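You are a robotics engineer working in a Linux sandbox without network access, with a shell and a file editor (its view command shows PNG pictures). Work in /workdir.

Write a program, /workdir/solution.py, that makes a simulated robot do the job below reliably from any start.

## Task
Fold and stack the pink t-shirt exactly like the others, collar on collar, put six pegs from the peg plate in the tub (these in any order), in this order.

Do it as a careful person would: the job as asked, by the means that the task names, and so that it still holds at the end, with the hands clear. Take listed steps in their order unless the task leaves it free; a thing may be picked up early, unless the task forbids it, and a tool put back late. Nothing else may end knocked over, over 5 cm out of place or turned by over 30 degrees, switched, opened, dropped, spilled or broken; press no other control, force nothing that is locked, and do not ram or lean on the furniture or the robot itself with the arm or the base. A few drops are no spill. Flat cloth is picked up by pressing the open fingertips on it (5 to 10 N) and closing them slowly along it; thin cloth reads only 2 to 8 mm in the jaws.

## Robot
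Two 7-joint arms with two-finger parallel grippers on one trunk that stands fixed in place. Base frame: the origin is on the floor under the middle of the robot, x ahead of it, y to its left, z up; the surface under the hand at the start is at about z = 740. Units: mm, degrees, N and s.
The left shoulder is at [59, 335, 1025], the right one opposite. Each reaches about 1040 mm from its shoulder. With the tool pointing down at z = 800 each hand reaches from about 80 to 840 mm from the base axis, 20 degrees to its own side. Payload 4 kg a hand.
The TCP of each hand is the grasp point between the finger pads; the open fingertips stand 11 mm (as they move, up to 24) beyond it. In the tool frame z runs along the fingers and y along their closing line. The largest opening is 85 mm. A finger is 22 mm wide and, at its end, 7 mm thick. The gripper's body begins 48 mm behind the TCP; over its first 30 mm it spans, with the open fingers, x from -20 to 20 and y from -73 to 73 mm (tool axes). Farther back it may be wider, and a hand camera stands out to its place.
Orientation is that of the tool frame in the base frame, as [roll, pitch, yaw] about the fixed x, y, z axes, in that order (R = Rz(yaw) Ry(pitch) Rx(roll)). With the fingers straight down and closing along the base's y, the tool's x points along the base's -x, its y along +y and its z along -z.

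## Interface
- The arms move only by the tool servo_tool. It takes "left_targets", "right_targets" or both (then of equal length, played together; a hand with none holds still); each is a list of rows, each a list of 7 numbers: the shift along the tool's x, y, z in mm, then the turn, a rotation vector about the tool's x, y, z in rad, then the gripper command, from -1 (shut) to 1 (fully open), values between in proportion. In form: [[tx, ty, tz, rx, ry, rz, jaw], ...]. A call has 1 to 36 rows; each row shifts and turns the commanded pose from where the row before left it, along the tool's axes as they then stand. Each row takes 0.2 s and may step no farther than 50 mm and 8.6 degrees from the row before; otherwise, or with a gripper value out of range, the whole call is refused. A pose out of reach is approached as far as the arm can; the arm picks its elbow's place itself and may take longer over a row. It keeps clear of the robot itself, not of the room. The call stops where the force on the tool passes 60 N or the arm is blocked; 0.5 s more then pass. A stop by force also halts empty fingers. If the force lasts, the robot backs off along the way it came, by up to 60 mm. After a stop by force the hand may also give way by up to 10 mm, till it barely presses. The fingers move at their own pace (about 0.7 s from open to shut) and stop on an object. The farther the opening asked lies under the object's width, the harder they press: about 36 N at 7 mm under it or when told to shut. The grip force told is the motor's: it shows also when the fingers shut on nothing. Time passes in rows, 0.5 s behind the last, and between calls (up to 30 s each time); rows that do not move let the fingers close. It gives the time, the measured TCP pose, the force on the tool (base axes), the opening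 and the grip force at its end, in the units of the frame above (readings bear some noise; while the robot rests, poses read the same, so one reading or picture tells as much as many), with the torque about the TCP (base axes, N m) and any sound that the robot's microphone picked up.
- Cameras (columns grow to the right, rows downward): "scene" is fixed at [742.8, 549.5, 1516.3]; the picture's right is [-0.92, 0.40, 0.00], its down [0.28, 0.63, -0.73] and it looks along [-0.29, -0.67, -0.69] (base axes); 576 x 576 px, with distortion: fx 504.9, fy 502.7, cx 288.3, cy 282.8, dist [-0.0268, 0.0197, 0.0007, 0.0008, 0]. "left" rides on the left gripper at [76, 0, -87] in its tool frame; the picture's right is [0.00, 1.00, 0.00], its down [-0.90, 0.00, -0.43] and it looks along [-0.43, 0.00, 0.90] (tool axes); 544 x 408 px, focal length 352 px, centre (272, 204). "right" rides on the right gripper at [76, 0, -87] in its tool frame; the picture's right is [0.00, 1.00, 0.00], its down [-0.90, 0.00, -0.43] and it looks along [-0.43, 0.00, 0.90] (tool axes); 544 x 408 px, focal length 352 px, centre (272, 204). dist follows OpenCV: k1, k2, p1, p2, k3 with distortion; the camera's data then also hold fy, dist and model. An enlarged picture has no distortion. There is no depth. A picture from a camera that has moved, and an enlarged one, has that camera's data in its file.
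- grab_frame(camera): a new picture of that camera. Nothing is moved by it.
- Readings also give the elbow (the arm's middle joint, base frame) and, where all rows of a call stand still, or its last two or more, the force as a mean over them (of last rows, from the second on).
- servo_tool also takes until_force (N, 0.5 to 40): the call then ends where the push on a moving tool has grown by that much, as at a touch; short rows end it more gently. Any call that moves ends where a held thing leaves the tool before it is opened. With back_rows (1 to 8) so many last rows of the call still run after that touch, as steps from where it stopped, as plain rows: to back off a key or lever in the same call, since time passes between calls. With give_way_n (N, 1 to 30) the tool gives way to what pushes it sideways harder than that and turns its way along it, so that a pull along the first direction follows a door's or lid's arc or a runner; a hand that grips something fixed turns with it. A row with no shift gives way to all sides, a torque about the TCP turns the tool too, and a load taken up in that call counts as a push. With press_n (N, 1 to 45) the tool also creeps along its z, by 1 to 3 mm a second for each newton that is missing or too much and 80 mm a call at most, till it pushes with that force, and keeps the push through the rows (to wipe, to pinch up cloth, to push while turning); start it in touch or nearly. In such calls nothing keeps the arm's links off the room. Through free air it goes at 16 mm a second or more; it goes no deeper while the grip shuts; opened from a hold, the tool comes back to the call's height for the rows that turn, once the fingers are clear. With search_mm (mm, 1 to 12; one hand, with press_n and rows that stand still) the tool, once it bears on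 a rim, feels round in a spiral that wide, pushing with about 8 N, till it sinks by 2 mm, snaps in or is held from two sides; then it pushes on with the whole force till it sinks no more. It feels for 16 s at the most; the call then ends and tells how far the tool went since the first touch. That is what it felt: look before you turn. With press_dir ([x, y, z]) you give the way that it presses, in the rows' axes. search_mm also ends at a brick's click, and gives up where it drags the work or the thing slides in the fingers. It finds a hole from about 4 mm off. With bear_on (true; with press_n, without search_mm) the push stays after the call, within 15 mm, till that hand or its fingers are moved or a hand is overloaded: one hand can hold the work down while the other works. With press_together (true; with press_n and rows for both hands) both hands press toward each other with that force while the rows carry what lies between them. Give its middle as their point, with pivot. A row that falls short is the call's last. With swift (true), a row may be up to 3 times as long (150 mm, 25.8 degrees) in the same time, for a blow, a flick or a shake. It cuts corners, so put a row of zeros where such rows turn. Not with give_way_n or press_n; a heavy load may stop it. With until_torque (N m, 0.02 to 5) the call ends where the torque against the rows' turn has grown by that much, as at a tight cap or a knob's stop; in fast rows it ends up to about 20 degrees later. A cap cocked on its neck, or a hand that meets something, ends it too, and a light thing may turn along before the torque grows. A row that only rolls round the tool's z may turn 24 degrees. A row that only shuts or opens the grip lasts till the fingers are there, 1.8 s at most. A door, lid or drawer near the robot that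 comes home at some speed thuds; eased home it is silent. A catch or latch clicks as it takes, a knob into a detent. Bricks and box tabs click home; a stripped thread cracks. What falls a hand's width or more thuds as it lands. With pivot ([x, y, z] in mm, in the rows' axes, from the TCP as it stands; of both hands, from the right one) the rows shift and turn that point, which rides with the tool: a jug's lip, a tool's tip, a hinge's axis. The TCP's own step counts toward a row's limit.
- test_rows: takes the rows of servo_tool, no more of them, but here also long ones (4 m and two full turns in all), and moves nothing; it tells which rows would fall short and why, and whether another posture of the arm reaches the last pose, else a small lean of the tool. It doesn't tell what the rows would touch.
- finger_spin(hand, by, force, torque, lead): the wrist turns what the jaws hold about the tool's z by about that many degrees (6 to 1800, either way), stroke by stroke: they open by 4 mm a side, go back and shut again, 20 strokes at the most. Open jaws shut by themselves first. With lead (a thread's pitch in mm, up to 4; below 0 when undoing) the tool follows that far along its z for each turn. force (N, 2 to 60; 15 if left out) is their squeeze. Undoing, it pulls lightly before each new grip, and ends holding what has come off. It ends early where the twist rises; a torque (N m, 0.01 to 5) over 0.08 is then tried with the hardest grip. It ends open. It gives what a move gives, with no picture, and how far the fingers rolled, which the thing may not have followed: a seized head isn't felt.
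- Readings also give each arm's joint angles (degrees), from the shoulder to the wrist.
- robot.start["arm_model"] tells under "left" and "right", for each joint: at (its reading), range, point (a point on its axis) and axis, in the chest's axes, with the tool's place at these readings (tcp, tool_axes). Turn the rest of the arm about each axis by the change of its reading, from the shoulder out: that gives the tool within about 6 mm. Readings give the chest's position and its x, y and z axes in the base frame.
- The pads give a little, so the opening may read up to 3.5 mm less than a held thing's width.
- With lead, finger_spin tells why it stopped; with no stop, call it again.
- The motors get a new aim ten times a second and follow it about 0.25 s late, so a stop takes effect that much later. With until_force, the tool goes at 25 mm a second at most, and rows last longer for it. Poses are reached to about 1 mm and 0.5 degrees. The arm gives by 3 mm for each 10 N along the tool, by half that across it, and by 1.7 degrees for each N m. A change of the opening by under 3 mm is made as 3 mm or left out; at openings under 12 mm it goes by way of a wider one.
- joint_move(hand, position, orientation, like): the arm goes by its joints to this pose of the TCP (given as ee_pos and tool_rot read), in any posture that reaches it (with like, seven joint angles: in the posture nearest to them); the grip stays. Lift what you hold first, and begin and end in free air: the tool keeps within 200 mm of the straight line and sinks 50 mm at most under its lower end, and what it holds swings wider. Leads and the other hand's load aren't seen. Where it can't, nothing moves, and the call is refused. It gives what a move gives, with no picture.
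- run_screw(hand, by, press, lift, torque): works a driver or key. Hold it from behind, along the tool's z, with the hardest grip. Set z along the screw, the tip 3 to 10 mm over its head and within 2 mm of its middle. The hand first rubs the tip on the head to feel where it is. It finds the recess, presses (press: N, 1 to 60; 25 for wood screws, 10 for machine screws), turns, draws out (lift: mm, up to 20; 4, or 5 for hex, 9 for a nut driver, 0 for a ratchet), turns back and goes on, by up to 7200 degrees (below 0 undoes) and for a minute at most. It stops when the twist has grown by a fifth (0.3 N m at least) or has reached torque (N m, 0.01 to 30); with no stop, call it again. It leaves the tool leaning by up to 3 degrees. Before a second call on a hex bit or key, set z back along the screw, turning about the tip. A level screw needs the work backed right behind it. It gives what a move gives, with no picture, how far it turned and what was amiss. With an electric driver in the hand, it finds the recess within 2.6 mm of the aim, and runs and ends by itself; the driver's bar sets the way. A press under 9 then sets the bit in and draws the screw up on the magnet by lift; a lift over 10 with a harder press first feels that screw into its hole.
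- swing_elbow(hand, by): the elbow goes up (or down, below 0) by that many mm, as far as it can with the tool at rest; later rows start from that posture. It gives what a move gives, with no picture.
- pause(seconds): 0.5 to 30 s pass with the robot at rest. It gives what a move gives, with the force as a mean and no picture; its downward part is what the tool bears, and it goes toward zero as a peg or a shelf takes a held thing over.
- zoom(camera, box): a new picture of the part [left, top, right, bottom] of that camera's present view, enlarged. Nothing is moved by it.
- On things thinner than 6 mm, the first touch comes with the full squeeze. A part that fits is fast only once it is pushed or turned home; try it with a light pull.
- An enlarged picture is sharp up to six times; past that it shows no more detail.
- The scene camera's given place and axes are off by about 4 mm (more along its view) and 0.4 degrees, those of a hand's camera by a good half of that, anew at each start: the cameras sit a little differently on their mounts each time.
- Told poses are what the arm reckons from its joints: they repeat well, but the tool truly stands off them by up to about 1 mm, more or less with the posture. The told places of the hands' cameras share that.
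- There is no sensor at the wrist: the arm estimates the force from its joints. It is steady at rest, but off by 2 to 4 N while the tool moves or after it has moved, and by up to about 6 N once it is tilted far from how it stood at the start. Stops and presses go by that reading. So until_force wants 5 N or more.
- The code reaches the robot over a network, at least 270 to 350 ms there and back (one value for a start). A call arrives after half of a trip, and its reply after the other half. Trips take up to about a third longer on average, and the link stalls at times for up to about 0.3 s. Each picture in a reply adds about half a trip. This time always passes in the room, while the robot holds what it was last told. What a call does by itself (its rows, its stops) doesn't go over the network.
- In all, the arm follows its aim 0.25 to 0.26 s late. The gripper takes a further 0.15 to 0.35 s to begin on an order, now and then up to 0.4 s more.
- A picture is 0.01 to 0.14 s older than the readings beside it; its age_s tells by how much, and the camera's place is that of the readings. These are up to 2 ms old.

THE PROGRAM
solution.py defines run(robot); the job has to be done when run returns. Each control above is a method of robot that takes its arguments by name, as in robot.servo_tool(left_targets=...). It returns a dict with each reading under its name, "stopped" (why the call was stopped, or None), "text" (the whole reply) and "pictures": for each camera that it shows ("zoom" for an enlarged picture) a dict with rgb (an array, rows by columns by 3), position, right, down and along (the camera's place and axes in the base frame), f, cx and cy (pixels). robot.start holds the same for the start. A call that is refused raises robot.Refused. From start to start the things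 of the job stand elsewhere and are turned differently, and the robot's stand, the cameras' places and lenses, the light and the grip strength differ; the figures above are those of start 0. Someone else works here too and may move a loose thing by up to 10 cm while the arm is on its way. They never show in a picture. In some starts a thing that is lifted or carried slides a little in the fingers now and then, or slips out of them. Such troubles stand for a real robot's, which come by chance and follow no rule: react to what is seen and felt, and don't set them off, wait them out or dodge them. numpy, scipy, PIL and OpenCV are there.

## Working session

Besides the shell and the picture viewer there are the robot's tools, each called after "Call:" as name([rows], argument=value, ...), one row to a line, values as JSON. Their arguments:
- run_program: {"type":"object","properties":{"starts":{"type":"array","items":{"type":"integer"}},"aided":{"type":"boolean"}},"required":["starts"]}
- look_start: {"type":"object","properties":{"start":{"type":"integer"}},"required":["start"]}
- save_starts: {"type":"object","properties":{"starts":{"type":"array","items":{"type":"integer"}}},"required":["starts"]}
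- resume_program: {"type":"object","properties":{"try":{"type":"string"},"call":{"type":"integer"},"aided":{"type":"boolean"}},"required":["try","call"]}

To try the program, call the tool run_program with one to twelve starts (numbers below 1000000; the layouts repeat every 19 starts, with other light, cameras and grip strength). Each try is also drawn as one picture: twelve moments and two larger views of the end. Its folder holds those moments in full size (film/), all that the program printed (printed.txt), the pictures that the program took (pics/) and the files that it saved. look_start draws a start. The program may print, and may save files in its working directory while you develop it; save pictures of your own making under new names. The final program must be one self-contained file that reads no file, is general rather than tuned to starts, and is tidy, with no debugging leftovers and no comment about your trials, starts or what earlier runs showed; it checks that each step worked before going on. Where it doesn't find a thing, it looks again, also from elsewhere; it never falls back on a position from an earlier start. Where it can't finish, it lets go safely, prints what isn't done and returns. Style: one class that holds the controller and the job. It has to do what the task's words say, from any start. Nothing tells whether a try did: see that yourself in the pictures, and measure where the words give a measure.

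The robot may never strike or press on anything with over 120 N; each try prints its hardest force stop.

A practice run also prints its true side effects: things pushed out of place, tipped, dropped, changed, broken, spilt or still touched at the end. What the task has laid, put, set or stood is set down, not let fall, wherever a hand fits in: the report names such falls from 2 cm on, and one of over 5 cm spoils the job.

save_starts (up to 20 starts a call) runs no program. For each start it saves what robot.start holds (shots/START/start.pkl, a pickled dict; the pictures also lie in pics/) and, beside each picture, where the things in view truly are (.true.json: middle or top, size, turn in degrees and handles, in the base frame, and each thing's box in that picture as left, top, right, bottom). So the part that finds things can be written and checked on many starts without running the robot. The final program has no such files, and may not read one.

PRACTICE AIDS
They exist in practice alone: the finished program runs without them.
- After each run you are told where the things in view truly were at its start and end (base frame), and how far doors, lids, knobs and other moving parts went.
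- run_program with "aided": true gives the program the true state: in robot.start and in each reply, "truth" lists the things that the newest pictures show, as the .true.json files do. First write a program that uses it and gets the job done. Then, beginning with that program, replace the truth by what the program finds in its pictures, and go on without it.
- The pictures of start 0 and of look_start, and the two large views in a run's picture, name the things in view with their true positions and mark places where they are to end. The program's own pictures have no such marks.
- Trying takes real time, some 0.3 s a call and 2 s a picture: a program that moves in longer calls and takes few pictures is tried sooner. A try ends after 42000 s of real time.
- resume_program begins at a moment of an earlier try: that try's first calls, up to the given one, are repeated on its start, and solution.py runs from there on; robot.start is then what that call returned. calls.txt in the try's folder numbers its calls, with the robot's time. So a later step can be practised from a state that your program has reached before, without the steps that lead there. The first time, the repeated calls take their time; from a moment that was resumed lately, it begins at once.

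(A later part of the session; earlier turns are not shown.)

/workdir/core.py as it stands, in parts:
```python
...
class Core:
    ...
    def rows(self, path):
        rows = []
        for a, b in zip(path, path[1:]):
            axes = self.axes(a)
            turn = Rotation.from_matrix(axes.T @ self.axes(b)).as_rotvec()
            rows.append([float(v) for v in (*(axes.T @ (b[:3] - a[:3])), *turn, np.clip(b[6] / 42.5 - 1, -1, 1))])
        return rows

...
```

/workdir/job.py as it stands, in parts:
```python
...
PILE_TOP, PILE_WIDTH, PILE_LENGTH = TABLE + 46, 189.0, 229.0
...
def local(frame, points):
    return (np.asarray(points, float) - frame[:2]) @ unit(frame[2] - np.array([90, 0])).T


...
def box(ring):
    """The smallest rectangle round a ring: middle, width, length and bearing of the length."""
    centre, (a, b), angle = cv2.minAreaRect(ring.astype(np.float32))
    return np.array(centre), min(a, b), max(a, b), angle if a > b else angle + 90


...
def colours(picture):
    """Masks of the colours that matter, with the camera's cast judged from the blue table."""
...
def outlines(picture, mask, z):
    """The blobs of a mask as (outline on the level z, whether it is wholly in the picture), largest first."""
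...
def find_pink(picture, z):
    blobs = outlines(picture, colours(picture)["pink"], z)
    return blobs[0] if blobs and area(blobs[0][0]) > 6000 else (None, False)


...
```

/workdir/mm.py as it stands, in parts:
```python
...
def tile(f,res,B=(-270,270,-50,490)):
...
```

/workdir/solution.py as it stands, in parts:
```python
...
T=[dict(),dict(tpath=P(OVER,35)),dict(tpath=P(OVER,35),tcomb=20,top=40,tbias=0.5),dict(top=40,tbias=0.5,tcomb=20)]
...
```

Call:
run_program(starts=[0,1,2,3,4,5,8,10,15,16,17,18], aided=true)

```text
start 0: the program ran to its end; ended at 111 s after 39 calls; force stops 0; side effects: none; picture: runs/016_start0/film.png
truly, at the start (base frame, mm): pink t-shirt middle [868.0, -22.0, 772.0], its own corners (two of the hem, then the upper outer ends) [[947.0, -19.0, 741.0], [875.0, -26.0, 741.0], [820.0, 77.0, 741.0], [922.0, -100.0, 741.0]], the middle of its top edge [784.0, 2.0, 745.0], 20% lying open; peg middle [449.0, 68.0, 752.0], turned -159.0 degrees; tub top [640.0, 22.0, 744.0], turned -6.0 degrees; peg middle [443.0, 107.0, 752.0], turned 18.0 degrees; peg middle [497.0, -36.0, 752.0], turned 21.0 degrees; peg middle [476.0, -3.0, 752.0], turned -161.0 degrees; peg middle [470.0, 36.0, 752.0], turned 25.0 degrees; peg middle [422.0, 139.0, 752.0], turned -156.0 degrees; grooved post middle [600.0, 315.0, 829.0], turned -90.0 degrees; grooved post middle [600.0, 365.0, 829.0], turned -90.0 degrees; corner knob middle [520.0, 310.0, 752.0], turned -90.0 degrees; grooved post middle [600.0, 415.0, 829.0], turned -90.0 degrees; peg plate middle [460.0, 52.0, 745.0], turned -159.0 degrees; corner knob middle [520.0, 365.0, 752.0], turned -90.0 degrees; top frame middle [400.0, 320.0, 745.0], turned -90.0 degrees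; tub middle [640.0, 22.0, 778.0], turned -6.0 degrees
truly, at the end (base frame, mm): pink t-shirt middle [520.0, -297.0, 747.0], its own corners (two of the hem, then the upper outer ends) [[339.0, -438.0, 755.0], [343.0, -182.0, 755.0], [573.0, -114.0, 741.0], [597.0, -487.0, 741.0]], the middle of its top edge [716.0, -280.0, 742.0], 83% lying open; peg middle [449.0, 68.0, 752.0], turned -159.0 degrees; tub top [640.0, 22.0, 744.0], turned -6.0 degrees; peg middle [443.0, 107.0, 752.0], turned 18.0 degrees; peg middle [497.0, -36.0, 752.0], turned 21.0 degrees; peg middle [476.0, -3.0, 752.0], turned -161.0 degrees; peg middle [470.0, 36.0, 752.0], turned 25.0 degrees; peg middle [422.0, 139.0, 752.0], turned -156.0 degrees; grooved post middle [600.0, 315.0, 829.0], turned -90.0 degrees; grooved post middle [600.0, 365.0, 829.0], turned -90.0 degrees; grooved post middle [600.0, 415.0, 829.0], turned -90.0 degrees; corner knob middle [520.0, 310.0, 752.0], turned -90.0 degrees; top frame middle [400.0, 320.0, 745.0], turned -90.0 degrees; corner knob middle [520.0, 365.0, 752.0], turned -90.0 degrees; corner knob middle [520.0, 420.0, 752.0], turned -90.0 degrees
EXC

start 1: the program ran to its end; ended at 279 s after 91 calls; force stops 0; side effects: clothes tray was pushed out of place; picture: runs/016_start1/film.png
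truly, at the start (base frame, mm): pink t-shirt middle [765.0, -65.0, 772.0], its own corners (two of the hem, then the upper outer ends) [[844.0, -64.0, 741.0], [771.0, -69.0, 741.0], [719.0, 36.0, 741.0], [817.0, -144.0, 741.0]], the middle of its top edge [682.0, -39.0, 745.0], 21% lying open; peg middle [393.0, -45.0, 752.0], turned -165.0 degrees; tub top [590.0, -16.0, 744.0], turned -11.0 degrees; peg middle [389.0, -6.0, 752.0], turned 18.0 degrees; peg middle [412.0, -79.0, 752.0], turned 21.0 degrees; peg middle [365.0, 66.0, 752.0], turned 16.0 degrees; peg middle [345.0, 100.0, 752.0], turned -162.0 degrees; peg middle [369.0, 27.0, 752.0], turned -158.0 degrees; grooved post middle [550.0, 315.0, 829.0], turned -90.0 degrees; grooved post middle [550.0, 365.0, 829.0], turned -90.0 degrees; corner knob middle [470.0, 310.0, 752.0], turned -90.0 degrees; grooved post middle [550.0, 415.0, 829.0], turned -90.0 degrees; corner knob middle [470.0, 365.0, 752.0], turned -90.0 degrees; top frame middle [350.0, 320.0, 745.0], turned -90.0 degrees; corner knob middle [470.0, 420.0, 752.0], turned -90.0 degrees; tub middle [590.0, -16.0, 778.0], turned -11.0 degrees
truly, at the end (base frame, mm): pink t-shirt middle [398.0, -567.0, 802.0], its own corners (two of the hem, then the upper outer ends) [[354.0, -634.0, 793.0], [313.0, -517.0, 795.0], [384.0, -557.0, 802.0], [358.0, -575.0, 796.0]], the middle of its top edge [279.0, -582.0, 787.0], 29% lying open; peg middle [393.0, -45.0, 752.0], turned -165.0 degrees; tub top [590.0, -16.0, 744.0], turned -11.0 degrees; peg middle [389.0, -6.0, 752.0], turned 18.0 degrees; peg middle [412.0, -79.0, 752.0], turned 21.0 degrees; peg middle [365.0, 66.0, 752.0], turned 16.0 degrees; peg middle [345.0, 100.0, 752.0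], turned -162.0 degrees; peg middle [369.0, 27.0, 752.0], turned -158.0 degrees; grooved post middle [550.0, 315.0, 829.0], turned -90.0 degrees; grooved post middle [550.0, 365.0, 829.0], turned -90.0 degrees; clothes tray middle [380.0, -577.0, 746.0], turned 100.0 degrees; grooved post middle [550.0, 415.0, 829.0], turned -90.0 degrees; corner knob middle [470.0, 310.0, 752.0], turned -90.0 degrees; corner knob middle [470.0, 365.0, 752.0], turned -90.0 degrees; top frame middle [350.0, 320.0, 745.0], turned -90.0 degrees; corner knob middle [470.0, 420.0, 752.0], turned -90.0 degrees
EXC

start 2: the program ran to its end; ended at 109 s after 34 calls; force stops 0; side effects: none; picture: runs/016_start2/film.png
truly, at the start (base frame, mm): pink t-shirt middle [784.0, 12.0, 772.0], its own corners (two of the hem, then the upper outer ends) [[863.0, 19.0, 741.0], [791.0, 9.0, 741.0], [732.0, 109.0, 741.0], [842.0, -63.0, 741.0]], the middle of its top edge [700.0, 32.0, 745.0], 21% lying open; peg middle [317.0, -100.0, 752.0], turned -17.0 degrees; tub top [597.0, 16.0, 744.0], turned 7.0 degrees; peg middle [348.0, 10.0, 752.0], turned 164.0 degrees; peg middle [374.0, 81.0, 752.0], turned 160.0 degrees; peg middle [323.0, -62.0, 752.0], turned 157.0 degrees; peg middle [343.0, -29.0, 752.0], turned -20.0 degrees; peg middle [368.0, 43.0, 752.0], turned -22.0 degrees; grooved post middle [550.0, 315.0, 829.0], turned -90.0 degrees; grooved post middle [550.0, 365.0, 829.0], turned -90.0 degrees; corner knob middle [470.0, 310.0, 752.0], turned -90.0 degrees; tub middle [597.0, 16.0, 778.0], turned 7.0 degrees; grooved post middle [550.0, 415.0, 829.0], turned -90.0 degrees; top frame middle [350.0, 320.0, 745.0], turned -90.0 degrees; peg plate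 middle [346.0, -10.0, 745.0], turned -20.0 degrees; corner knob middle [470.0, 365.0, 752.0], turned -90.0 degrees
truly, at the end (base frame, mm): pink t-shirt middle [473.0, -307.0, 747.0], its own corners (two of the hem, then the upper outer ends) [[282.0, -435.0, 750.0], [276.0, -174.0, 753.0], [573.0, -110.0, 754.0], [561.0, -494.0, 741.0]], the middle of its top edge [670.0, -299.0, 742.0], 83% lying open; peg middle [317.0, -100.0, 752.0], turned -17.0 degrees; tub top [597.0, 16.0, 744.0], turned 7.0 degrees; peg middle [348.0, 10.0, 752.0], turned 164.0 degrees; peg middle [374.0, 81.0, 752.0], turned 160.0 degrees; peg middle [323.0, -62.0, 752.0], turned 157.0 degrees; peg middle [343.0, -29.0, 752.0], turned -20.0 degrees; peg middle [368.0, 43.0, 752.0], turned -22.0 degrees; grooved post middle [550.0, 315.0, 829.0], turned -90.0 degrees; grooved post middle [550.0, 365.0, 829.0], turned -90.0 degrees; grooved post middle [550.0, 415.0, 829.0], turned -90.0 degrees; corner knob middle [470.0, 310.0, 752.0], turned -90.0 degrees; corner knob middle [470.0, 365.0, 752.0], turned -90.0 degrees; top frame middle [350.0, 320.0, 745.0], turned -90.0 degrees; corner knob middle [470.0, 420.0, 752.0], turned -90.0 degrees
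EXC

start 3: the program ran to its end; ended at 104 s after 33 calls; force stops 0; side effects: none; picture: runs/016_start3/film.png
truly, at the start (base frame, mm): pink t-shirt middle [829.0, 50.0, 772.0], its own corners (two of the hem, then the upper outer ends) [[908.0, 52.0, 741.0], [835.0, 46.0, 741.0], [782.0, 150.0, 741.0], [881.0, -29.0, 741.0]], the middle of its top edge [746.0, 75.0, 745.0], 20% lying open; peg middle [448.0, -13.0, 752.0], turned 7.0 degrees; tub top [640.0, 90.0, 744.0], turned 3.0 degrees; peg middle [452.0, -88.0, 752.0], turned 3.0 degrees; peg middle [434.0, 101.0, 752.0], turned -174.0 degrees; peg middle [438.0, 25.0, 752.0], turned -177.0 degrees; peg middle [442.0, -51.0, 752.0], turned -179.0 degrees; peg middle [444.0, 63.0, 752.0], turned 0.0 degrees; grooved post middle [600.0, 365.0, 829.0], turned -90.0 degrees; grooved post middle [600.0, 415.0, 829.0], turned -90.0 degrees; corner knob middle [520.0, 360.0, 752.0], turned -90.0 degrees; grooved post middle [600.0, 465.0, 829.0], turned -90.0 degrees; top frame middle [400.0, 370.0, 745.0], turned -90.0 degrees; corner knob middle [520.0, 415.0, 752.0], turned -90.0 degrees; tub middle [640.0, 90.0, 778.0], turned 3.0 degrees; peg plate middle [443.0, 6.0, 745.0], turned -177.0 degrees
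truly, at the end (base frame, mm): pink t-shirt middle [517.0, -284.0, 747.0], its own corners (two of the hem, then the upper outer ends) [[330.0, -449.0, 754.0], [327.0, -185.0, 761.0], [591.0, -91.0, 745.0], [617.0, -465.0, 741.0]], the middle of its top edge [714.0, -244.0, 744.0], 82% lying open; peg middle [448.0, -13.0, 752.0], turned 7.0 degrees; tub top [640.0, 90.0, 744.0], turned 3.0 degrees; peg middle [452.0, -88.0, 752.0], turned 3.0 degrees; peg middle [434.0, 101.0, 752.0], turned -174.0 degrees; peg middle [438.0, 25.0, 752.0], turned -177.0 degrees; peg middle [442.0, -51.0, 752.0], turned -179.0 degrees; peg middle [444.0, 63.0, 752.0], turned 0.0 degrees; grooved post middle [600.0, 365.0, 829.0], turned -90.0 degrees; grooved post middle [600.0, 415.0, 829.0], turned -90.0 degrees; corner knob middle [520.0, 360.0, 752.0], turned -90.0 degrees; top frame middle [400.0, 370.0, 745.0], turned -90.0 degrees; grooved post middle [600.0, 465.0, 829.0], turned -90.0 degrees; corner knob middle [520.0, 415.0, 752.0], turned -90.0 degrees
EXC

start 4: the program ran to its end; ended at 265 s after 89 calls; force stops 0; side effects: clothes tray was pushed out of place; picture: runs/016_start4/film.png
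truly, at the start (base frame, mm): pink t-shirt middle [737.0, 227.0, 772.0], its own corners (two of the hem, then the upper outer ends) [[816.0, 216.0, 741.0], [743.0, 222.0, 741.0], [708.0, 333.0, 741.0], [776.0, 140.0, 741.0]], the middle of its top edge [659.0, 265.0, 745.0], 21% lying open; peg middle [352.0, 322.0, 752.0], turned 167.0 degrees; tub top [537.0, 312.0, 744.0], turned -1.0 degrees; peg middle [335.0, 248.0, 752.0], turned 171.0 degrees; peg middle [318.0, 174.0, 752.0], turned 164.0 degrees; peg middle [334.0, 209.0, 752.0], turned -13.0 degrees; peg middle [351.0, 283.0, 752.0], turned -15.0 degrees; peg middle [317.0, 135.0, 752.0], turned -10.0 degrees; grooved post middle [500.0, 565.0, 829.0], turned -90.0 degrees; grooved post middle [500.0, 615.0, 829.0], turned -90.0 degrees; grooved post middle [500.0, 665.0, 829.0], turned -90.0 degrees; corner knob middle [420.0, 560.0, 752.0], turned -90.0 degrees; peg plate middle [335.0, 228.0, 745.0], turned -13.0 degrees; corner knob middle [420.0, 615.0, 752.0], turned -90.0 degrees; tub middle [537.0, 312.0, 778.0], turned -1.0 degrees; top frame middle [300.0, 570.0, 745.0], turned -90.0 degrees
truly, at the end (base frame, mm): pink t-shirt middle [436.0, -456.0, 795.0], its own corners (two of the hem, then the upper outer ends) [[382.0, -574.0, 757.0], [294.0, -373.0, 767.0], [403.0, -460.0, 797.0], [415.0, -429.0, 791.0]], the middle of its top edge [325.0, -465.0, 788.0], 32% lying open; peg middle [352.0, 322.0, 752.0], turned 167.0 degrees; tub top [537.0, 312.0, 744.0], turned -1.0 degrees; peg middle [335.0, 248.0, 752.0], turned 171.0 degrees; peg middle [318.0, 174.0, 752.0], turned 164.0 degrees; peg middle [334.0, 209.0, 752.0], turned -13.0 degrees; peg middle [351.0, 283.0, 752.0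], turned -15.0 degrees; peg middle [317.0, 135.0, 752.0], turned -10.0 degrees; folded blue t-shirt middle [412.0, -456.0, 775.0], turned 101.0 degrees; folded yellow t-shirt middle [401.0, -468.0, 754.0], turned 98.0 degrees; clothes tray middle [407.0, -461.0, 746.0], turned 100.0 degrees; tub middle [537.0, 312.0, 778.0], turned -1.0 degrees; peg plate middle [335.0, 228.0, 745.0], turned -13.0 degrees
EXC

start 5: the program ran to its end; ended at 101 s after 33 calls; force stops 0; side effects: none; picture: runs/016_start5/film.png
truly, at the start (base frame, mm): pink t-shirt middle [833.0, 338.0, 772.0], its own corners (two of the hem, then the upper outer ends) [[913.0, 337.0, 741.0], [840.0, 334.0, 741.0], [791.0, 440.0, 741.0], [883.0, 257.0, 741.0]], the middle of its top edge [751.0, 367.0, 745.0], 20% lying open; peg middle [414.0, 311.0, 752.0], turned -168.0 degrees; peg middle [378.0, 459.0, 752.0], turned -163.0 degrees; peg middle [413.0, 350.0, 752.0], turned 18.0 degrees; peg middle [395.0, 424.0, 752.0], turned 11.0 degrees; peg middle [431.0, 276.0, 752.0], turned 14.0 degrees; peg middle [396.0, 385.0, 752.0], turned -166.0 degrees; peg plate middle [405.0, 367.0, 745.0], turned -166.0 degrees; top frame middle [400.0, 670.0, 745.0], turned -90.0 degrees; grooved post middle [600.0, 665.0, 829.0], turned -90.0 degrees; corner knob middle [520.0, 660.0, 752.0], turned -90.0 degrees; grooved post middle [600.0, 715.0, 829.0], turned -90.0 degrees; corner knob middle [520.0, 715.0, 752.0], turned -90.0 degrees; tub middle [643.0, 406.0, 778.0], turned -13.0 degrees; grooved post middle [600.0, 765.0, 829.0], turned -90.0 degrees; corner knob middle [520.0, 770.0, 752.0], turned -90.0 degrees
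truly, at the end (base frame, mm): pink t-shirt middle [517.0, -22.0, 747.0], its own corners (two of the hem, then the upper outer ends) [[328.0, -164.0, 759.0], [320.0, 92.0, 755.0], [615.0, 167.0, 742.0], [600.0, -216.0, 741.0]], the middle of its top edge [717.0, 0.0, 744.0], 85% lying open; peg middle [414.0, 311.0, 752.0], turned -168.0 degrees; tub top [643.0, 406.0, 744.0], turned -13.0 degrees; peg middle [378.0, 459.0, 752.0], turned -163.0 degrees; peg middle [413.0, 350.0, 752.0], turned 18.0 degrees; peg middle [395.0, 424.0, 752.0], turned 11.0 degrees; peg middle [431.0, 276.0, 752.0], turned 14.0 degrees; peg middle [396.0, 385.0, 752.0], turned -166.0 degrees; peg plate middle [405.0, 367.0, 745.0], turned -166.0 degrees; grooved post middle [600.0, 665.0, 829.0], turned -90.0 degrees; tub middle [643.0, 406.0, 778.0], turned -13.0 degrees; grooved post middle [600.0, 715.0, 829.0], turned -90.0 degrees
EXC

start 8: the program ran to its end; ended at 118 s after 38 calls; force stops 1, the hardest at 142 N; side effects: child tee is still touched; picture: runs/016_start8/film.png
truly, at the start (base frame, mm): pink t-shirt middle [839.0, 165.0, 772.0], its own corners (two of the hem, then the upper outer ends) [[915.0, 188.0, 741.0], [847.0, 163.0, 741.0], [768.0, 250.0, 741.0], [911.0, 103.0, 741.0]], the middle of its top edge [752.0, 168.0, 745.0], 20% lying open; peg middle [440.0, 227.0, 752.0], turned 164.0 degrees; tub top [643.0, 143.0, 744.0], turned 10.0 degrees; peg middle [414.0, 155.0, 752.0], turned 157.0 degrees; peg middle [409.0, 117.0, 752.0], turned -17.0 degrees; peg middle [460.0, 260.0, 752.0], turned -22.0 degrees; peg middle [465.0, 298.0, 752.0], turned 160.0 degrees; peg middle [434.0, 188.0, 752.0], turned -20.0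 degrees; grooved post middle [600.0, 465.0, 829.0], turned -90.0 degrees; grooved post middle [600.0, 515.0, 829.0], turned -90.0 degrees; corner knob middle [520.0, 460.0, 752.0], turned -90.0 degrees; grooved post middle [600.0, 565.0, 829.0], turned -90.0 degrees; corner knob middle [520.0, 515.0, 752.0], turned -90.0 degrees; top frame middle [400.0, 470.0, 745.0], turned -90.0 degrees; peg plate middle [437.0, 208.0, 745.0], turned -20.0 degrees; corner knob middle [520.0, 570.0, 752.0], turned -90.0 degrees
truly, at the end (base frame, mm): pink t-shirt middle [511.0, -158.0, 745.0], its own corners (two of the hem, then the upper outer ends) [[325.0, -298.0, 748.0], [308.0, -35.0, 754.0], [594.0, 58.0, 740.0], [625.0, -367.0, 742.0]], the middle of its top edge [709.0, -144.0, 742.0], 89% lying open; tub top [688.0, 162.0, 744.0], turned 21.0 degrees; peg middle [414.0, 155.0, 752.0], turned 157.0 degrees; peg middle [409.0, 117.0, 752.0], turned -17.0 degrees; peg middle [434.0, 188.0, 752.0], turned -20.0 degrees; tub middle [688.0, 162.0, 778.0], turned 21.0 degrees; peg plate middle [437.0, 208.0, 745.0], turned -20.0 degrees; grooved post middle [600.0, 465.0, 829.0], turned -90.0 degrees; leaflet middle [869.0, -240.0, 873.0], turned -90.0 degrees; corner knob middle [520.0, 460.0, 752.0], turned -90.0 degrees; grooved post middle [600.0, 515.0, 829.0], turned -90.0 degrees; top frame middle [400.0, 470.0, 745.0], turned -90.0 degrees; grooved post middle [600.0, 565.0, 829.0], turned -90.0 degrees
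EXC

start 10: the program ran to its end; ended at 267 s after 92 calls; force stops 0; side effects: clothes tray was pushed out of place; picture: runs/016_start10/film.png
truly, at the start (base frame, mm): pink t-shirt middle [749.0, 424.0, 772.0], its own corners (two of the hem, then the upper outer ends) [[828.0, 427.0, 741.0], [756.0, 420.0, 741.0], [701.0, 523.0, 741.0], [803.0, 346.0, 741.0]], the middle of its top edge [665.0, 447.0, 745.0], 21% lying open; peg middle [369.0, 451.0, 752.0], turned -34.0 degrees; tub top [552.0, 426.0, 744.0], turned 1.0 degrees; peg middle [292.0, 320.0, 752.0], turned -31.0 degrees; peg middle [331.0, 385.0, 752.0], turned -27.0 degrees; peg middle [305.0, 356.0, 752.0], turned 147.0 degrees; peg middle [382.0, 487.0, 752.0], turned 152.0 degrees; peg middle [343.0, 422.0, 752.0], turned 149.0 degrees; grooved post middle [500.0, 765.0, 829.0], turned -90.0 degrees; tub middle [552.0, 426.0, 778.0], turned 1.0 degrees; grooved post middle [500.0, 815.0, 829.0], turned -90.0 degrees; corner knob middle [420.0, 760.0, 752.0], turned -90.0 degrees; peg plate middle [337.0, 403.0, 745.0], turned 149.0 degrees; corner knob middle [420.0, 815.0, 752.0], turned -90.0 degrees; top frame middle [300.0, 770.0, 745.0], turned -90.0 degrees; folded blue t-shirt middle [364.0, -213.0, 775.0], turned -89.0 degrees
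truly, at the end (base frame, mm): pink t-shirt middle [417.0, -195.0, 800.0], its own corners (two of the hem, then the upper outer ends) [[366.0, -289.0, 780.0], [357.0, -119.0, 801.0], [368.0, -221.0, 809.0], [377.0, -196.0, 793.0]], the middle of its top edge [291.0, -199.0, 787.0], 32% lying open; peg middle [369.0, 451.0, 752.0], turned -34.0 degrees; tub top [552.0, 426.0, 744.0], turned 1.0 degrees; peg middle [292.0, 320.0, 752.0], turned -31.0 degrees; peg middle [331.0, 385.0, 752.0], turned -27.0 degrees; peg middle [305.0, 356.0, 752.0], turned 147.0 degrees; peg middle [382.0, 487.0, 752.0], turned 152.0 degrees; peg middle [343.0, 422.0, 752.0], turned 149.0 degrees; folded blue t-shirt middle [397.0, -195.0, 775.0], turned 91.0 degrees; folded yellow t-shirt middle [387.0, -199.0, 754.0], turned 89.0 degrees; clothes tray middle [392.0, -200.0, 746.0], turned 90.0 degrees; tub middle [552.0, 426.0, 778.0], turned 1.0 degrees; peg plate middle [337.0, 403.0, 745.0], turned 149.0 degrees
EXC

start 15: the program ran to its end; ended at 246 s after 87 calls; force stops 0; side effects: clothes tray was pushed out of place; picture: runs/016_start15/film.png
truly, at the start (base frame, mm): pink t-shirt middle [903.0, 109.0, 772.0], its own corners (two of the hem, then the upper outer ends) [[981.0, 100.0, 741.0], [909.0, 104.0, 741.0], [870.0, 214.0, 741.0], [944.0, 24.0, 741.0]], the middle of its top edge [823.0, 144.0, 745.0], 21% lying open; peg middle [420.0, 173.0, 752.0], turned 41.0 degrees; peg middle [524.0, 62.0, 752.0], turned 46.0 degrees; peg middle [472.0, 117.0, 752.0], turned 43.0 degrees; peg middle [388.0, 195.0, 752.0], turned -137.0 degrees; peg middle [492.0, 84.0, 752.0], turned -140.0 degrees; peg middle [440.0, 139.0, 752.0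], turned -133.0 degrees; grooved post middle [650.0, 415.0, 829.0], turned -90.0 degrees; top frame middle [450.0, 420.0, 745.0], turned -90.0 degrees; grooved post middle [650.0, 465.0, 829.0], turned -90.0 degrees; corner knob middle [570.0, 410.0, 752.0], turned -90.0 degrees; peg plate middle [456.0, 128.0, 745.0], turned 43.0 degrees; corner knob middle [570.0, 465.0, 752.0], turned -90.0 degrees; grooved post middle [650.0, 515.0, 829.0], turned -90.0 degrees; corner knob middle [570.0, 520.0, 752.0], turned -90.0 degrees; tub middle [690.0, 129.0, 778.0], turned -9.0 degrees
truly, at the end (base frame, mm): pink t-shirt middle [475.0, -430.0, 798.0], its own corners (two of the hem, then the upper outer ends) [[428.0, -485.0, 792.0], [400.0, -351.0, 808.0], [450.0, -451.0, 811.0], [433.0, -409.0, 792.0]], the middle of its top edge [353.0, -472.0, 787.0], 32% lying open; peg middle [420.0, 173.0, 752.0], turned 41.0 degrees; tub top [690.0, 129.0, 744.0], turned -9.0 degrees; peg middle [524.0, 62.0, 752.0], turned 46.0 degrees; peg middle [472.0, 117.0, 752.0], turned 43.0 degrees; peg middle [388.0, 195.0, 752.0], turned -137.0 degrees; peg middle [492.0, 84.0, 752.0], turned -140.0 degrees; peg middle [440.0, 139.0, 752.0], turned -133.0 degrees; folded blue t-shirt middle [458.0, -427.0, 775.0], turned 101.0 degrees; clothes tray middle [454.0, -432.0, 746.0], turned 100.0 degrees; grooved post middle [650.0, 415.0, 829.0], turned -90.0 degrees; peg plate middle [456.0, 128.0, 745.0], turned 43.0 degrees; top frame middle [450.0, 420.0, 745.0], turned -90.0 degrees; grooved post middle [650.0, 465.0, 829.0], turned -90.0 degrees; corner knob middle [570.0, 410.0, 752.0], turned -90.0 degrees
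EXC

start 16: the program ran to its end; ended at 271 s after 93 calls; force stops 0; side effects: clothes tray was pushed out of place; picture: runs/016_start16/film.png
truly, at the start (base frame, mm): pink t-shirt middle [774.0, 98.0, 772.0], its own corners (two of the hem, then the upper outer ends) [[852.0, 108.0, 741.0], [781.0, 95.0, 741.0], [717.0, 194.0, 741.0], [834.0, 26.0, 741.0]], the middle of its top edge [688.0, 115.0, 745.0], 20% lying open; peg middle [344.0, 8.0, 752.0], turned -179.0 degrees; tub top [579.0, 161.0, 744.0], turned -21.0 degrees; peg middle [345.0, 123.0, 752.0], turned 0.0 degrees; peg middle [354.0, -29.0, 752.0], turned 3.0 degrees; peg middle [349.0, 47.0, 752.0], turned 7.0 degrees; peg middle [335.0, 160.0, 752.0], turned -174.0 degrees; peg middle [339.0, 84.0, 752.0], turned -177.0 degrees; grooved post middle [550.0, 415.0, 829.0], turned -90.0 degrees; grooved post middle [550.0, 465.0, 829.0], turned -90.0 degrees; tub middle [579.0, 161.0, 778.0], turned -21.0 degrees; corner knob middle [470.0, 410.0, 752.0], turned -90.0 degrees; grooved post middle [550.0, 515.0, 829.0], turned -90.0 degrees; corner knob middle [470.0, 465.0, 752.0], turned -90.0 degrees; top frame middle [350.0, 420.0, 745.0], turned -90.0 degrees; corner knob middle [470.0, 520.0, 752.0], turned -90.0 degrees
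truly, at the end (base frame, mm): pink t-shirt middle [438.0, -454.0, 798.0], its own corners (two of the hem, then the upper outer ends) [[368.0, -559.0, 785.0], [347.0, -385.0, 798.0], [414.0, -376.0, 797.0], [394.0, -435.0, 792.0]], the middle of its top edge [329.0, -480.0, 787.0], 29% lying open; peg middle [344.0, 8.0, 752.0], turned -179.0 degrees; tub top [579.0, 161.0, 744.0], turned -21.0 degrees; peg middle [345.0, 123.0, 752.0], turned 0.0 degrees; peg middle [354.0, -29.0, 752.0], turned 3.0 degrees; peg middle [349.0, 47.0, 752.0], turned 7.0 degrees; peg middle [335.0, 160.0, 752.0], turned -174.0 degrees; peg middle [339.0, 84.0, 752.0], turned -177.0 degrees; folded blue t-shirt middle [399.0, -459.0, 775.0], turned 101.0 degrees; folded yellow t-shirt middle [388.0, -471.0, 754.0], turned 98.0 degrees; clothes tray middle [395.0, -465.0, 746.0], turned 100.0 degrees; grooved post middle [550.0, 415.0, 829.0], turned -90.0 degrees; grooved post middle [550.0, 465.0, 829.0], turned -90.0 degrees; tub middle [579.0, 161.0, 778.0], turned -21.0 degrees; corner knob middle [470.0, 410.0, 752.0], turned -90.0 degrees; grooved post middle [550.0, 515.0, 829.0], turned -90.0 degrees
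EXC

start 17: the program ran to its end; ended at 82 s after 29 calls; force stops 0; side effects: none; picture: runs/016_start17/film.png
truly, at the start (base frame, mm): pink t-shirt middle [892.0, 7.0, 772.0], its own corners (two of the hem, then the upper outer ends) [[967.0, 33.0, 741.0], [899.0, 5.0, 741.0], [816.0, 87.0, 741.0], [966.0, -52.0, 741.0]], the middle of its top edge [805.0, 5.0, 745.0], 21% lying open; peg middle [496.0, -32.0, 752.0], turned 130.0 degrees; tub top [703.0, 63.0, 744.0], turned -1.0 degrees; peg middle [470.0, -61.0, 752.0], turned -54.0 degrees; peg middle [408.0, -105.0, 752.0], turned -51.0 degrees; peg middle [558.0, 12.0, 752.0], turned 126.0 degrees; peg middle [531.0, -16.0, 752.0], turned -56.0 degrees; peg middle [434.0, -77.0, 752.0], turned 123.0 degrees; grooved post middle [650.0, 315.0, 829.0], turned -90.0 degrees; grooved post middle [650.0, 365.0, 829.0], turned -90.0 degrees; corner knob middle [570.0, 310.0, 752.0], turned -90.0 degrees; top frame middle [450.0, 320.0, 745.0], turned -90.0 degrees; corner knob middle [570.0, 365.0, 752.0], turned -90.0 degrees; grooved post middle [650.0, 415.0, 829.0], turned -90.0 degrees; tub middle [703.0, 63.0, 778.0], turned -1.0 degrees; corner knob middle [570.0, 420.0, 752.0], turned -90.0 degrees
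truly, at the end (base frame, mm): pink t-shirt middle [535.0, -347.0, 748.0], its own corners (two of the hem, then the upper outer ends) [[750.0, -490.0, 742.0], [716.0, -171.0, 749.0], [349.0, -207.0, 743.0], [401.0, -516.0, 741.0]], the middle of its top edge [418.0, -352.0, 742.0], 73% lying open; peg middle [496.0, -32.0, 752.0], turned 130.0 degrees; tub top [703.0, 63.0, 744.0], turned -1.0 degrees; peg middle [470.0, -61.0, 752.0], turned -54.0 degrees; peg middle [408.0, -105.0, 752.0], turned -51.0 degrees; peg middle [558.0, 12.0, 752.0], turned 126.0 degrees; peg middle [531.0, -16.0, 752.0], turned -56.0 degrees; peg middle [434.0, -77.0, 752.0], turned 123.0 degrees; leaflet middle [919.0, -390.0, 873.0], turned -90.0 degrees; tub middle [703.0, 63.0, 778.0], turned -1.0 degrees; peg plate middle [483.0, -47.0, 745.0], turned -54.0 degrees; folded yellow t-shirt middle [555.0, -704.0, 754.0], turned -67.0 degrees; folded blue t-shirt middle [548.0, -710.0, 775.0], turned -64.0 degrees; napkin middle [845.0, -750.0, 767.0], its own corners [[844.0, -786.0, 740.0], [894.0, -748.0, 741.0], [812.0, -623.0, 750.0], [745.0, -732.0, 740.0]], 22% lying open; clothes tray middle [550.0, -703.0, 746.0], turned -65.0 degrees
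EXC

start 18: the program ran to its end; ended at 257 s after 87 calls; force stops 0; side effects: clothes tray was pushed out of place; picture: runs/016_start18/film.png
truly, at the start (base frame, mm): pink t-shirt middle [844.0, 43.0, 772.0], its own corners (two of the hem, then the upper outer ends) [[921.0, 62.0, 741.0], [851.0, 40.0, 741.0], [777.0, 130.0, 741.0], [912.0, -23.0, 741.0]], the middle of its top edge [757.0, 49.0, 745.0], 21% lying open; peg middle [385.0, -14.0, 752.0], turned 129.0 degrees; peg middle [476.0, 54.0, 752.0], turned -52.0 degrees; peg middle [419.0, 4.0, 752.0], turned -45.0 degrees; peg middle [361.0, -45.0, 752.0], turned -49.0 degrees; peg middle [500.0, 85.0, 752.0], turned 134.0 degrees; peg middle [442.0, 35.0, 752.0], turned 131.0 degrees; grooved post middle [600.0, 365.0, 829.0], turned -90.0 degrees; grooved post middle [600.0, 415.0, 829.0], turned -90.0 degrees; grooved post middle [600.0, 465.0, 829.0], turned -90.0 degrees; corner knob middle [520.0, 360.0, 752.0], turned -90.0 degrees; corner knob middle [520.0, 415.0, 752.0], turned -90.0 degrees; top frame middle [400.0, 370.0, 745.0], turned -90.0 degrees; corner knob middle [520.0, 470.0, 752.0], turned -90.0 degrees; peg plate middle [430.0, 20.0, 745.0], turned 131.0 degrees; tub middle [643.0, -17.0, 778.0], turned 8.0 degrees
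truly, at the end (base frame, mm): pink t-shirt middle [425.0, -532.0, 800.0], its own corners (two of the hem, then the upper outer ends) [[370.0, -620.0, 787.0], [334.0, -482.0, 793.0], [410.0, -526.0, 802.0], [416.0, -534.0, 796.0]], the middle of its top edge [300.0, -529.0, 787.0], 29% lying open; peg middle [385.0, -14.0, 752.0], turned 129.0 degrees; tub top [643.0, -17.0, 744.0], turned 8.0 degrees; peg middle [476.0, 54.0, 752.0], turned -52.0 degrees; peg middle [419.0, 4.0, 752.0], turned -45.0 degrees; peg middle [361.0, -45.0, 752.0], turned -49.0 degrees; peg middle [500.0, 85.0, 752.0], turned 134.0 degrees; peg middle [442.0, 35.0, 752.0], turned 131.0 degrees; folded blue t-shirt middle [398.0, -533.0, 775.0], turned 91.0 degrees; folded yellow t-shirt middle [388.0, -537.0, 754.0], turned 88.0 degrees; clothes tray middle [393.0, -538.0, 746.0], turned 90.0 degrees; grooved post middle [600.0, 365.0, 829.0], turned -90.0 degrees; grooved post middle [600.0, 415.0, 829.0], turned -90.0 degrees; corner knob middle [520.0, 360.0, 752.0], turned -90.0 degrees; top frame middle [400.0, 370.0, 745.0], turned -90.0 degrees; grooved post middle [600.0, 465.0, 829.0], turned -90.0 degrees
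EXC
```

```bash
cd /workdir; for s in 0 1 2 3 4 5 8 10 15 16 17 18; do echo "== $s"; grep -E "^> (fit|stacked|packet|transfer|half)|Mishap:|Error" runs/016_start$s/log.txt | grep -v raise | cut -c1-150;  grep -E "stopped|out of|:row" runs/016_start$s/log.txt | cut -c1-260; done
```

```text
== 0
> fit [-24 34 2] 17
job.Mishap: the shirt does not lie flat
== 1
> fit [-13 9 -1.36] 8
> half [[47 418] [-74 411]] 0.63 draw 0
> packet [537 -320 185] [199 221] in frame [-106 8] [99 233]
> packet [537 -319 184] [200 221] in frame [-105 9] [99 233]
> transfer [[64 93] [-63 90]] turn 7
job.Mishap: the shirt is not on the pile
== 2
> fit [2 -4 -3] 16
job.Mishap: the shirt does not lie flat
== 3
> fit [-12 34 2] 18
job.Mishap: the shirt does not lie flat
== 4
> fit [-19 6 0.99] 8
> half [[63 369] [-73 403]] 5 draw 0
> packet [512 -53 191] [227 207] in frame [-106 -5] [121 202]
> packet [512 -54 191] [226 207] in frame [-106 -5] [121 202]
> transfer [[69 82] [-76 86]] turn 0.35
job.Mishap: the shirt is not on the pile
== 5
> fit [-14 14 -1.04] 15
job.Mishap: the shirt does not lie flat
== 8
> fit [-16 19 0.78] 9
job.Mishap: the arm met something
 38 1481 t118.0 se fold_side.pinch      |r 595 52 769 F 0 1 3 o1.9 J 36 -1 5 -35 stopped in row 8 (right hand): the force on the tool passed its limit at 142 N (the readings are fro
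== 10
> fit [-14 10 0.71] 8
> half [[67 413] [-67 415]] 1.23 draw 0
> packet [492 145 194] [209 228] in frame [-103 15] [106 243]
> packet [492 145 194] [209 228] in frame [-102 15] [106 243]
> transfer [[68 84] [-68 76]] turn -13
job.Mishap: the shirt is not on the pile
== 15
> fit [-23 19 1.44] 12
> half [[62 414] [-49 413]] 9 draw 0
> packet [624 -182 175] [199 233] in frame [-92 1.33] [114 234]
> packet [624 -181 175] [200 233] in frame [-90 2] [114 234]
> transfer [[64 99] [-62 93]] turn 17
job.Mishap: the shirt is not on the pile
== 16
> fit [-11 17 0.43] 8
> half [[64 417] [-66 414]] -1.05 draw 0
> packet [585 -208 180] [208 218] in frame [-104 9] [112 223]
> packet [585 -210 180] [207 219] in frame [-104 8] [111 223]
> transfer [[68 91] [-64 84]] turn 12
job.Mishap: the shirt is not on the pile
== 17
job.Mishap: the arm met something
 29  944 t 81.5 se turn_over.pinch      |l 693 -184 792 F 0 0 -3 o40.4 J 37 -8 9 -5 |r 734 -481 840 F 0 0 2 o39.6 J -2 42 -39 -102 stopped in row 8 (left hand): the arm was blocked; the commanded pose is now the measured one
== 18
> fit [-19 17 1.48] 10
> half [[51 426] [-64 417]] 2 draw 0
> packet [596 -284 199] [203 219] in frame [-110 12] [95 239]
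> packet [597 -284 199] [202 219] in frame [-110 11] [95 239]
> transfer [[65 93] [-64 89]] turn -17
job.Mishap: the shirt is not on the pile
```

```bash
cd /workdir; PER=2 python3 mm.py 016 'see_shirt' 2.6
```

```text
(no output)
```

View /workdir/tmp/v.png

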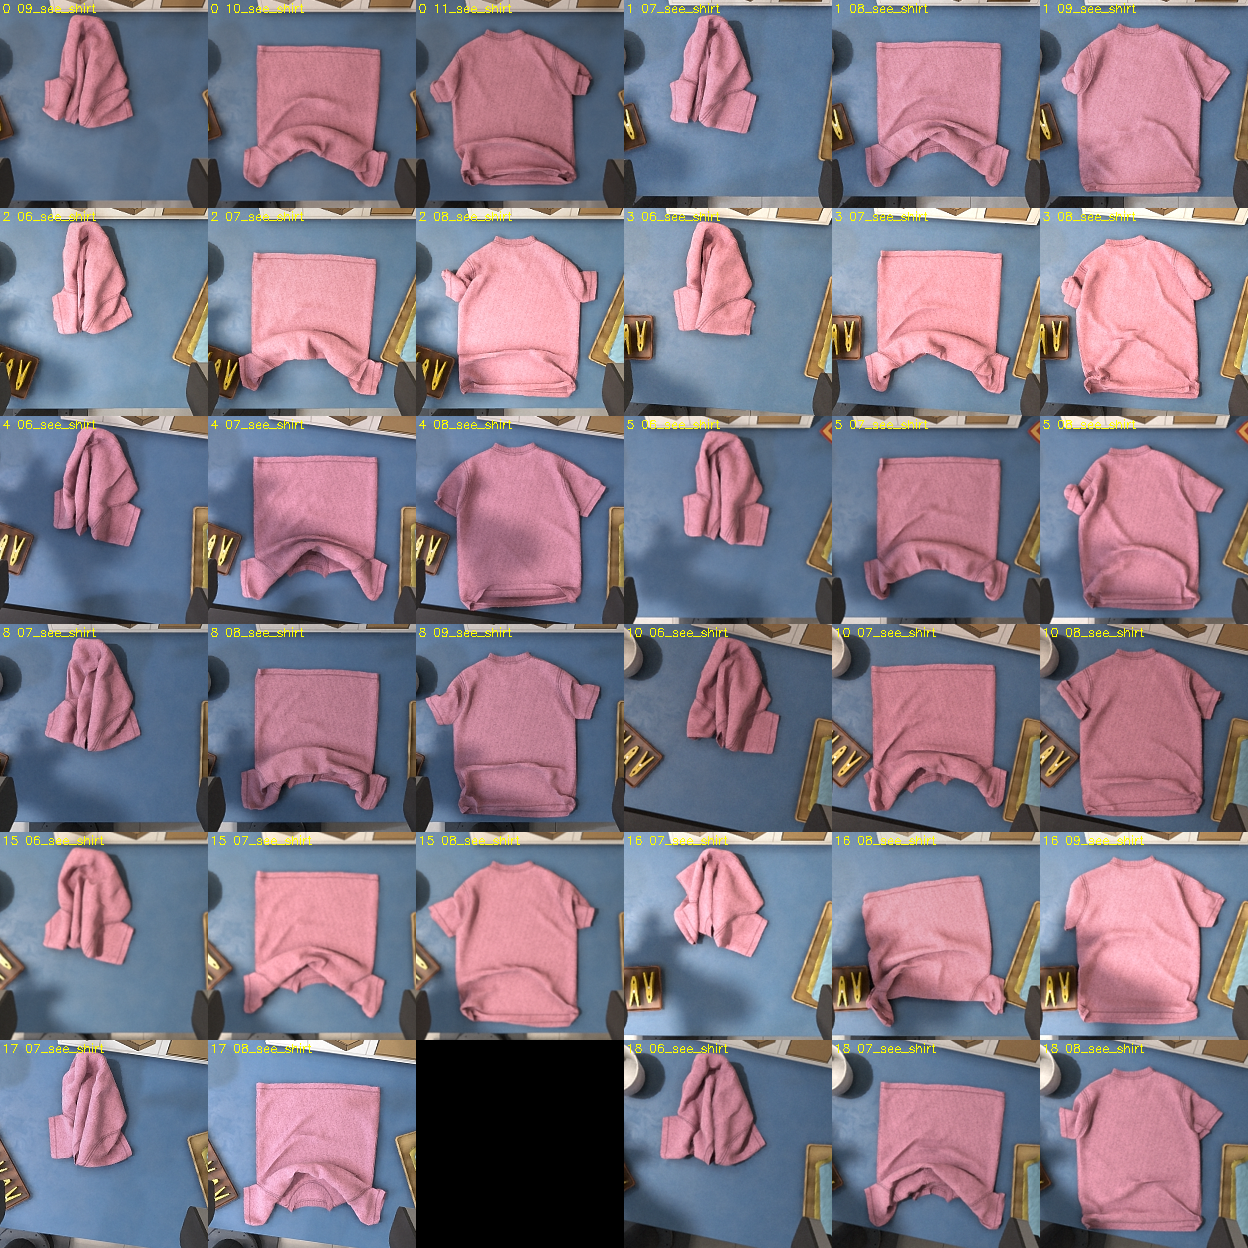

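```bash
cd /workdir; ls runs/016_start1/*.pkl | xargs -n1 basename | tr '\n' ' '; cat > tmp/last.py <<'E'
import sys,glob; sys.path.insert(0,'/workdir')
from mm import *
run=sys.argv[1]; rows=[]
for s in sys.argv[3:]:
    fs=sorted(glob.glob(f'runs/{run}_start{s}/p*.pkl')); ims=[]
    for i in map(int,sys.argv[2].split(',')):
        im=tile(fs[i],1.0,(-150,150,-30,270)); cv2.putText(im,f'{s} '+os.path.basename(fs[i])[1:-4][:12],(2,12),0,.4,(0,255,255),1); ims.append(im[:300,:300])
    rows.append(np.vstack(ims))
cv2.imwrite('tmp/v.png',np.hstack(rows))
E
python3 tmp/last.py 016 -6,-3,-2,-1 1 4 10 15 16 18
```

```text
p00_survey.pkl p01_survey.pkl p02_survey.pkl p03_survey.pkl p04_survey.pkl p05_survey.pkl p06_draw_out_heap.pkl p07_see_shirt.pkl p08_see_shirt.pkl p09_see_shirt.pkl p10_fold_side.pkl p11_fold_side.pkl p12_fold_side.pkl p13_fold_side.pkl p14_stack.pkl p15_stack.pkl p16_stack.pkl p17_stack.pkl p18_stack.pkl p19_stack.pkl 
```

View /workdir/tmp/v.png

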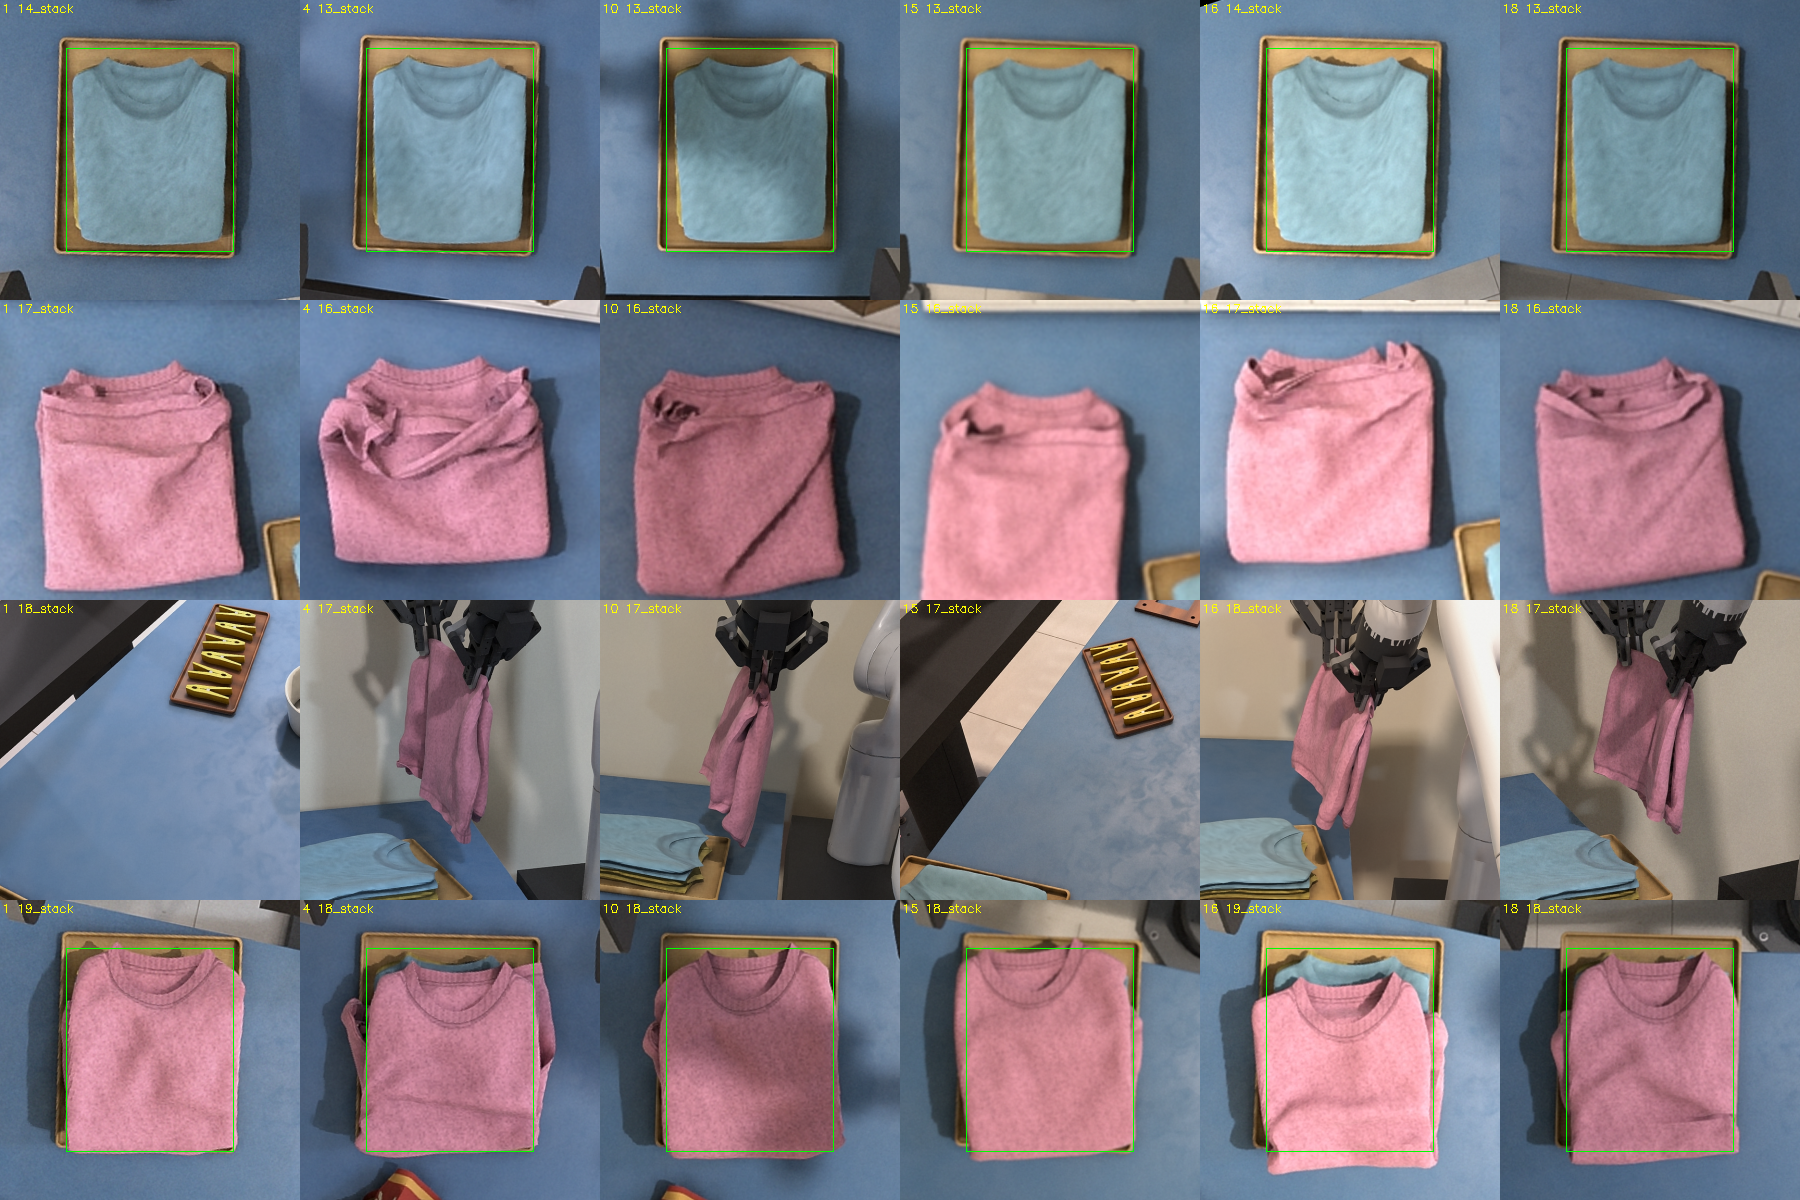

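```bash
cd /workdir; python3 - <<'E'
import pickle,glob,numpy as np
from job import *
for s in (1,4,10,15,16,18):
    fs=sorted(glob.glob(f'runs/016_start{s}/p*.pkl')); d=pickle.load(open(fs[-1],'rb')); T={t['name']:t for t in d['truth']}
    if s==10: print(T['pink t-shirt']); print(T.get('folded blue t-shirt'));print(T.get('folded yellow t-shirt'))
    ring,_=find_pink(d['pic'],PILE_TOP+12); o=local(d['pile'],ring); print(s,T['pink t-shirt']['size'],T['pink t-shirt']['top_z'],o.min(0).round(),o.max(0).round(),[np.round([o[abs(o[:,1]-v)<6,0].min(),o[abs(o[:,1]-v)<6,0].max()]).tolist() for v in(-95,-50,0,40,70)])
    d=pickle.load(open(fs[-4],'rb')); ring=outlines(d['pic'],colours(d['pic'])['cyan'],PILE_TOP-5)[0][0]; print('   blue',np.round(box(ring)[1:3]), [ (local(np.r_[t['centre'][:2],t['yaw']+90],box(ring)[0]).round()) for t in d['truth'] if 'blue' in t['name']])
E
tail -22 runs/016_start8/log.txt | grep -v '^ *File\|~~\|^    ' | cut -c1-330; tail -20 runs/016_start17/log.txt | grep -v '^ *File\|~~\|^    '| cut -c1-250; tail -3 runs/016_start17/calls.txt | cut -c1-900
```

```text
 37 1451 t115.6 se fold_side.pinch      |r 594 61 845 F 0 1 2 o40.1 J 38 -1 6 -35 
 38 1481 t118.0 se fold_side.pinch      |r 595 52 769 F 0 1 3 o1.9 J 36 -1 5 -35 stopped in row 8 (right hand): the force on the tool passed its limit at 142 N (the readings are fro
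Traceback (most recent call last):
job.Mishap: the arm met something

Traceback (most recent call last):
job.Mishap: the arm met something

27 77.4 s servo_tool
28 77.7 s grab_frame
29 81.5 s servo_toolTraceback (most recent call last):
  File "<stdin>", line 6, in <module>
KeyError: 'size'
```

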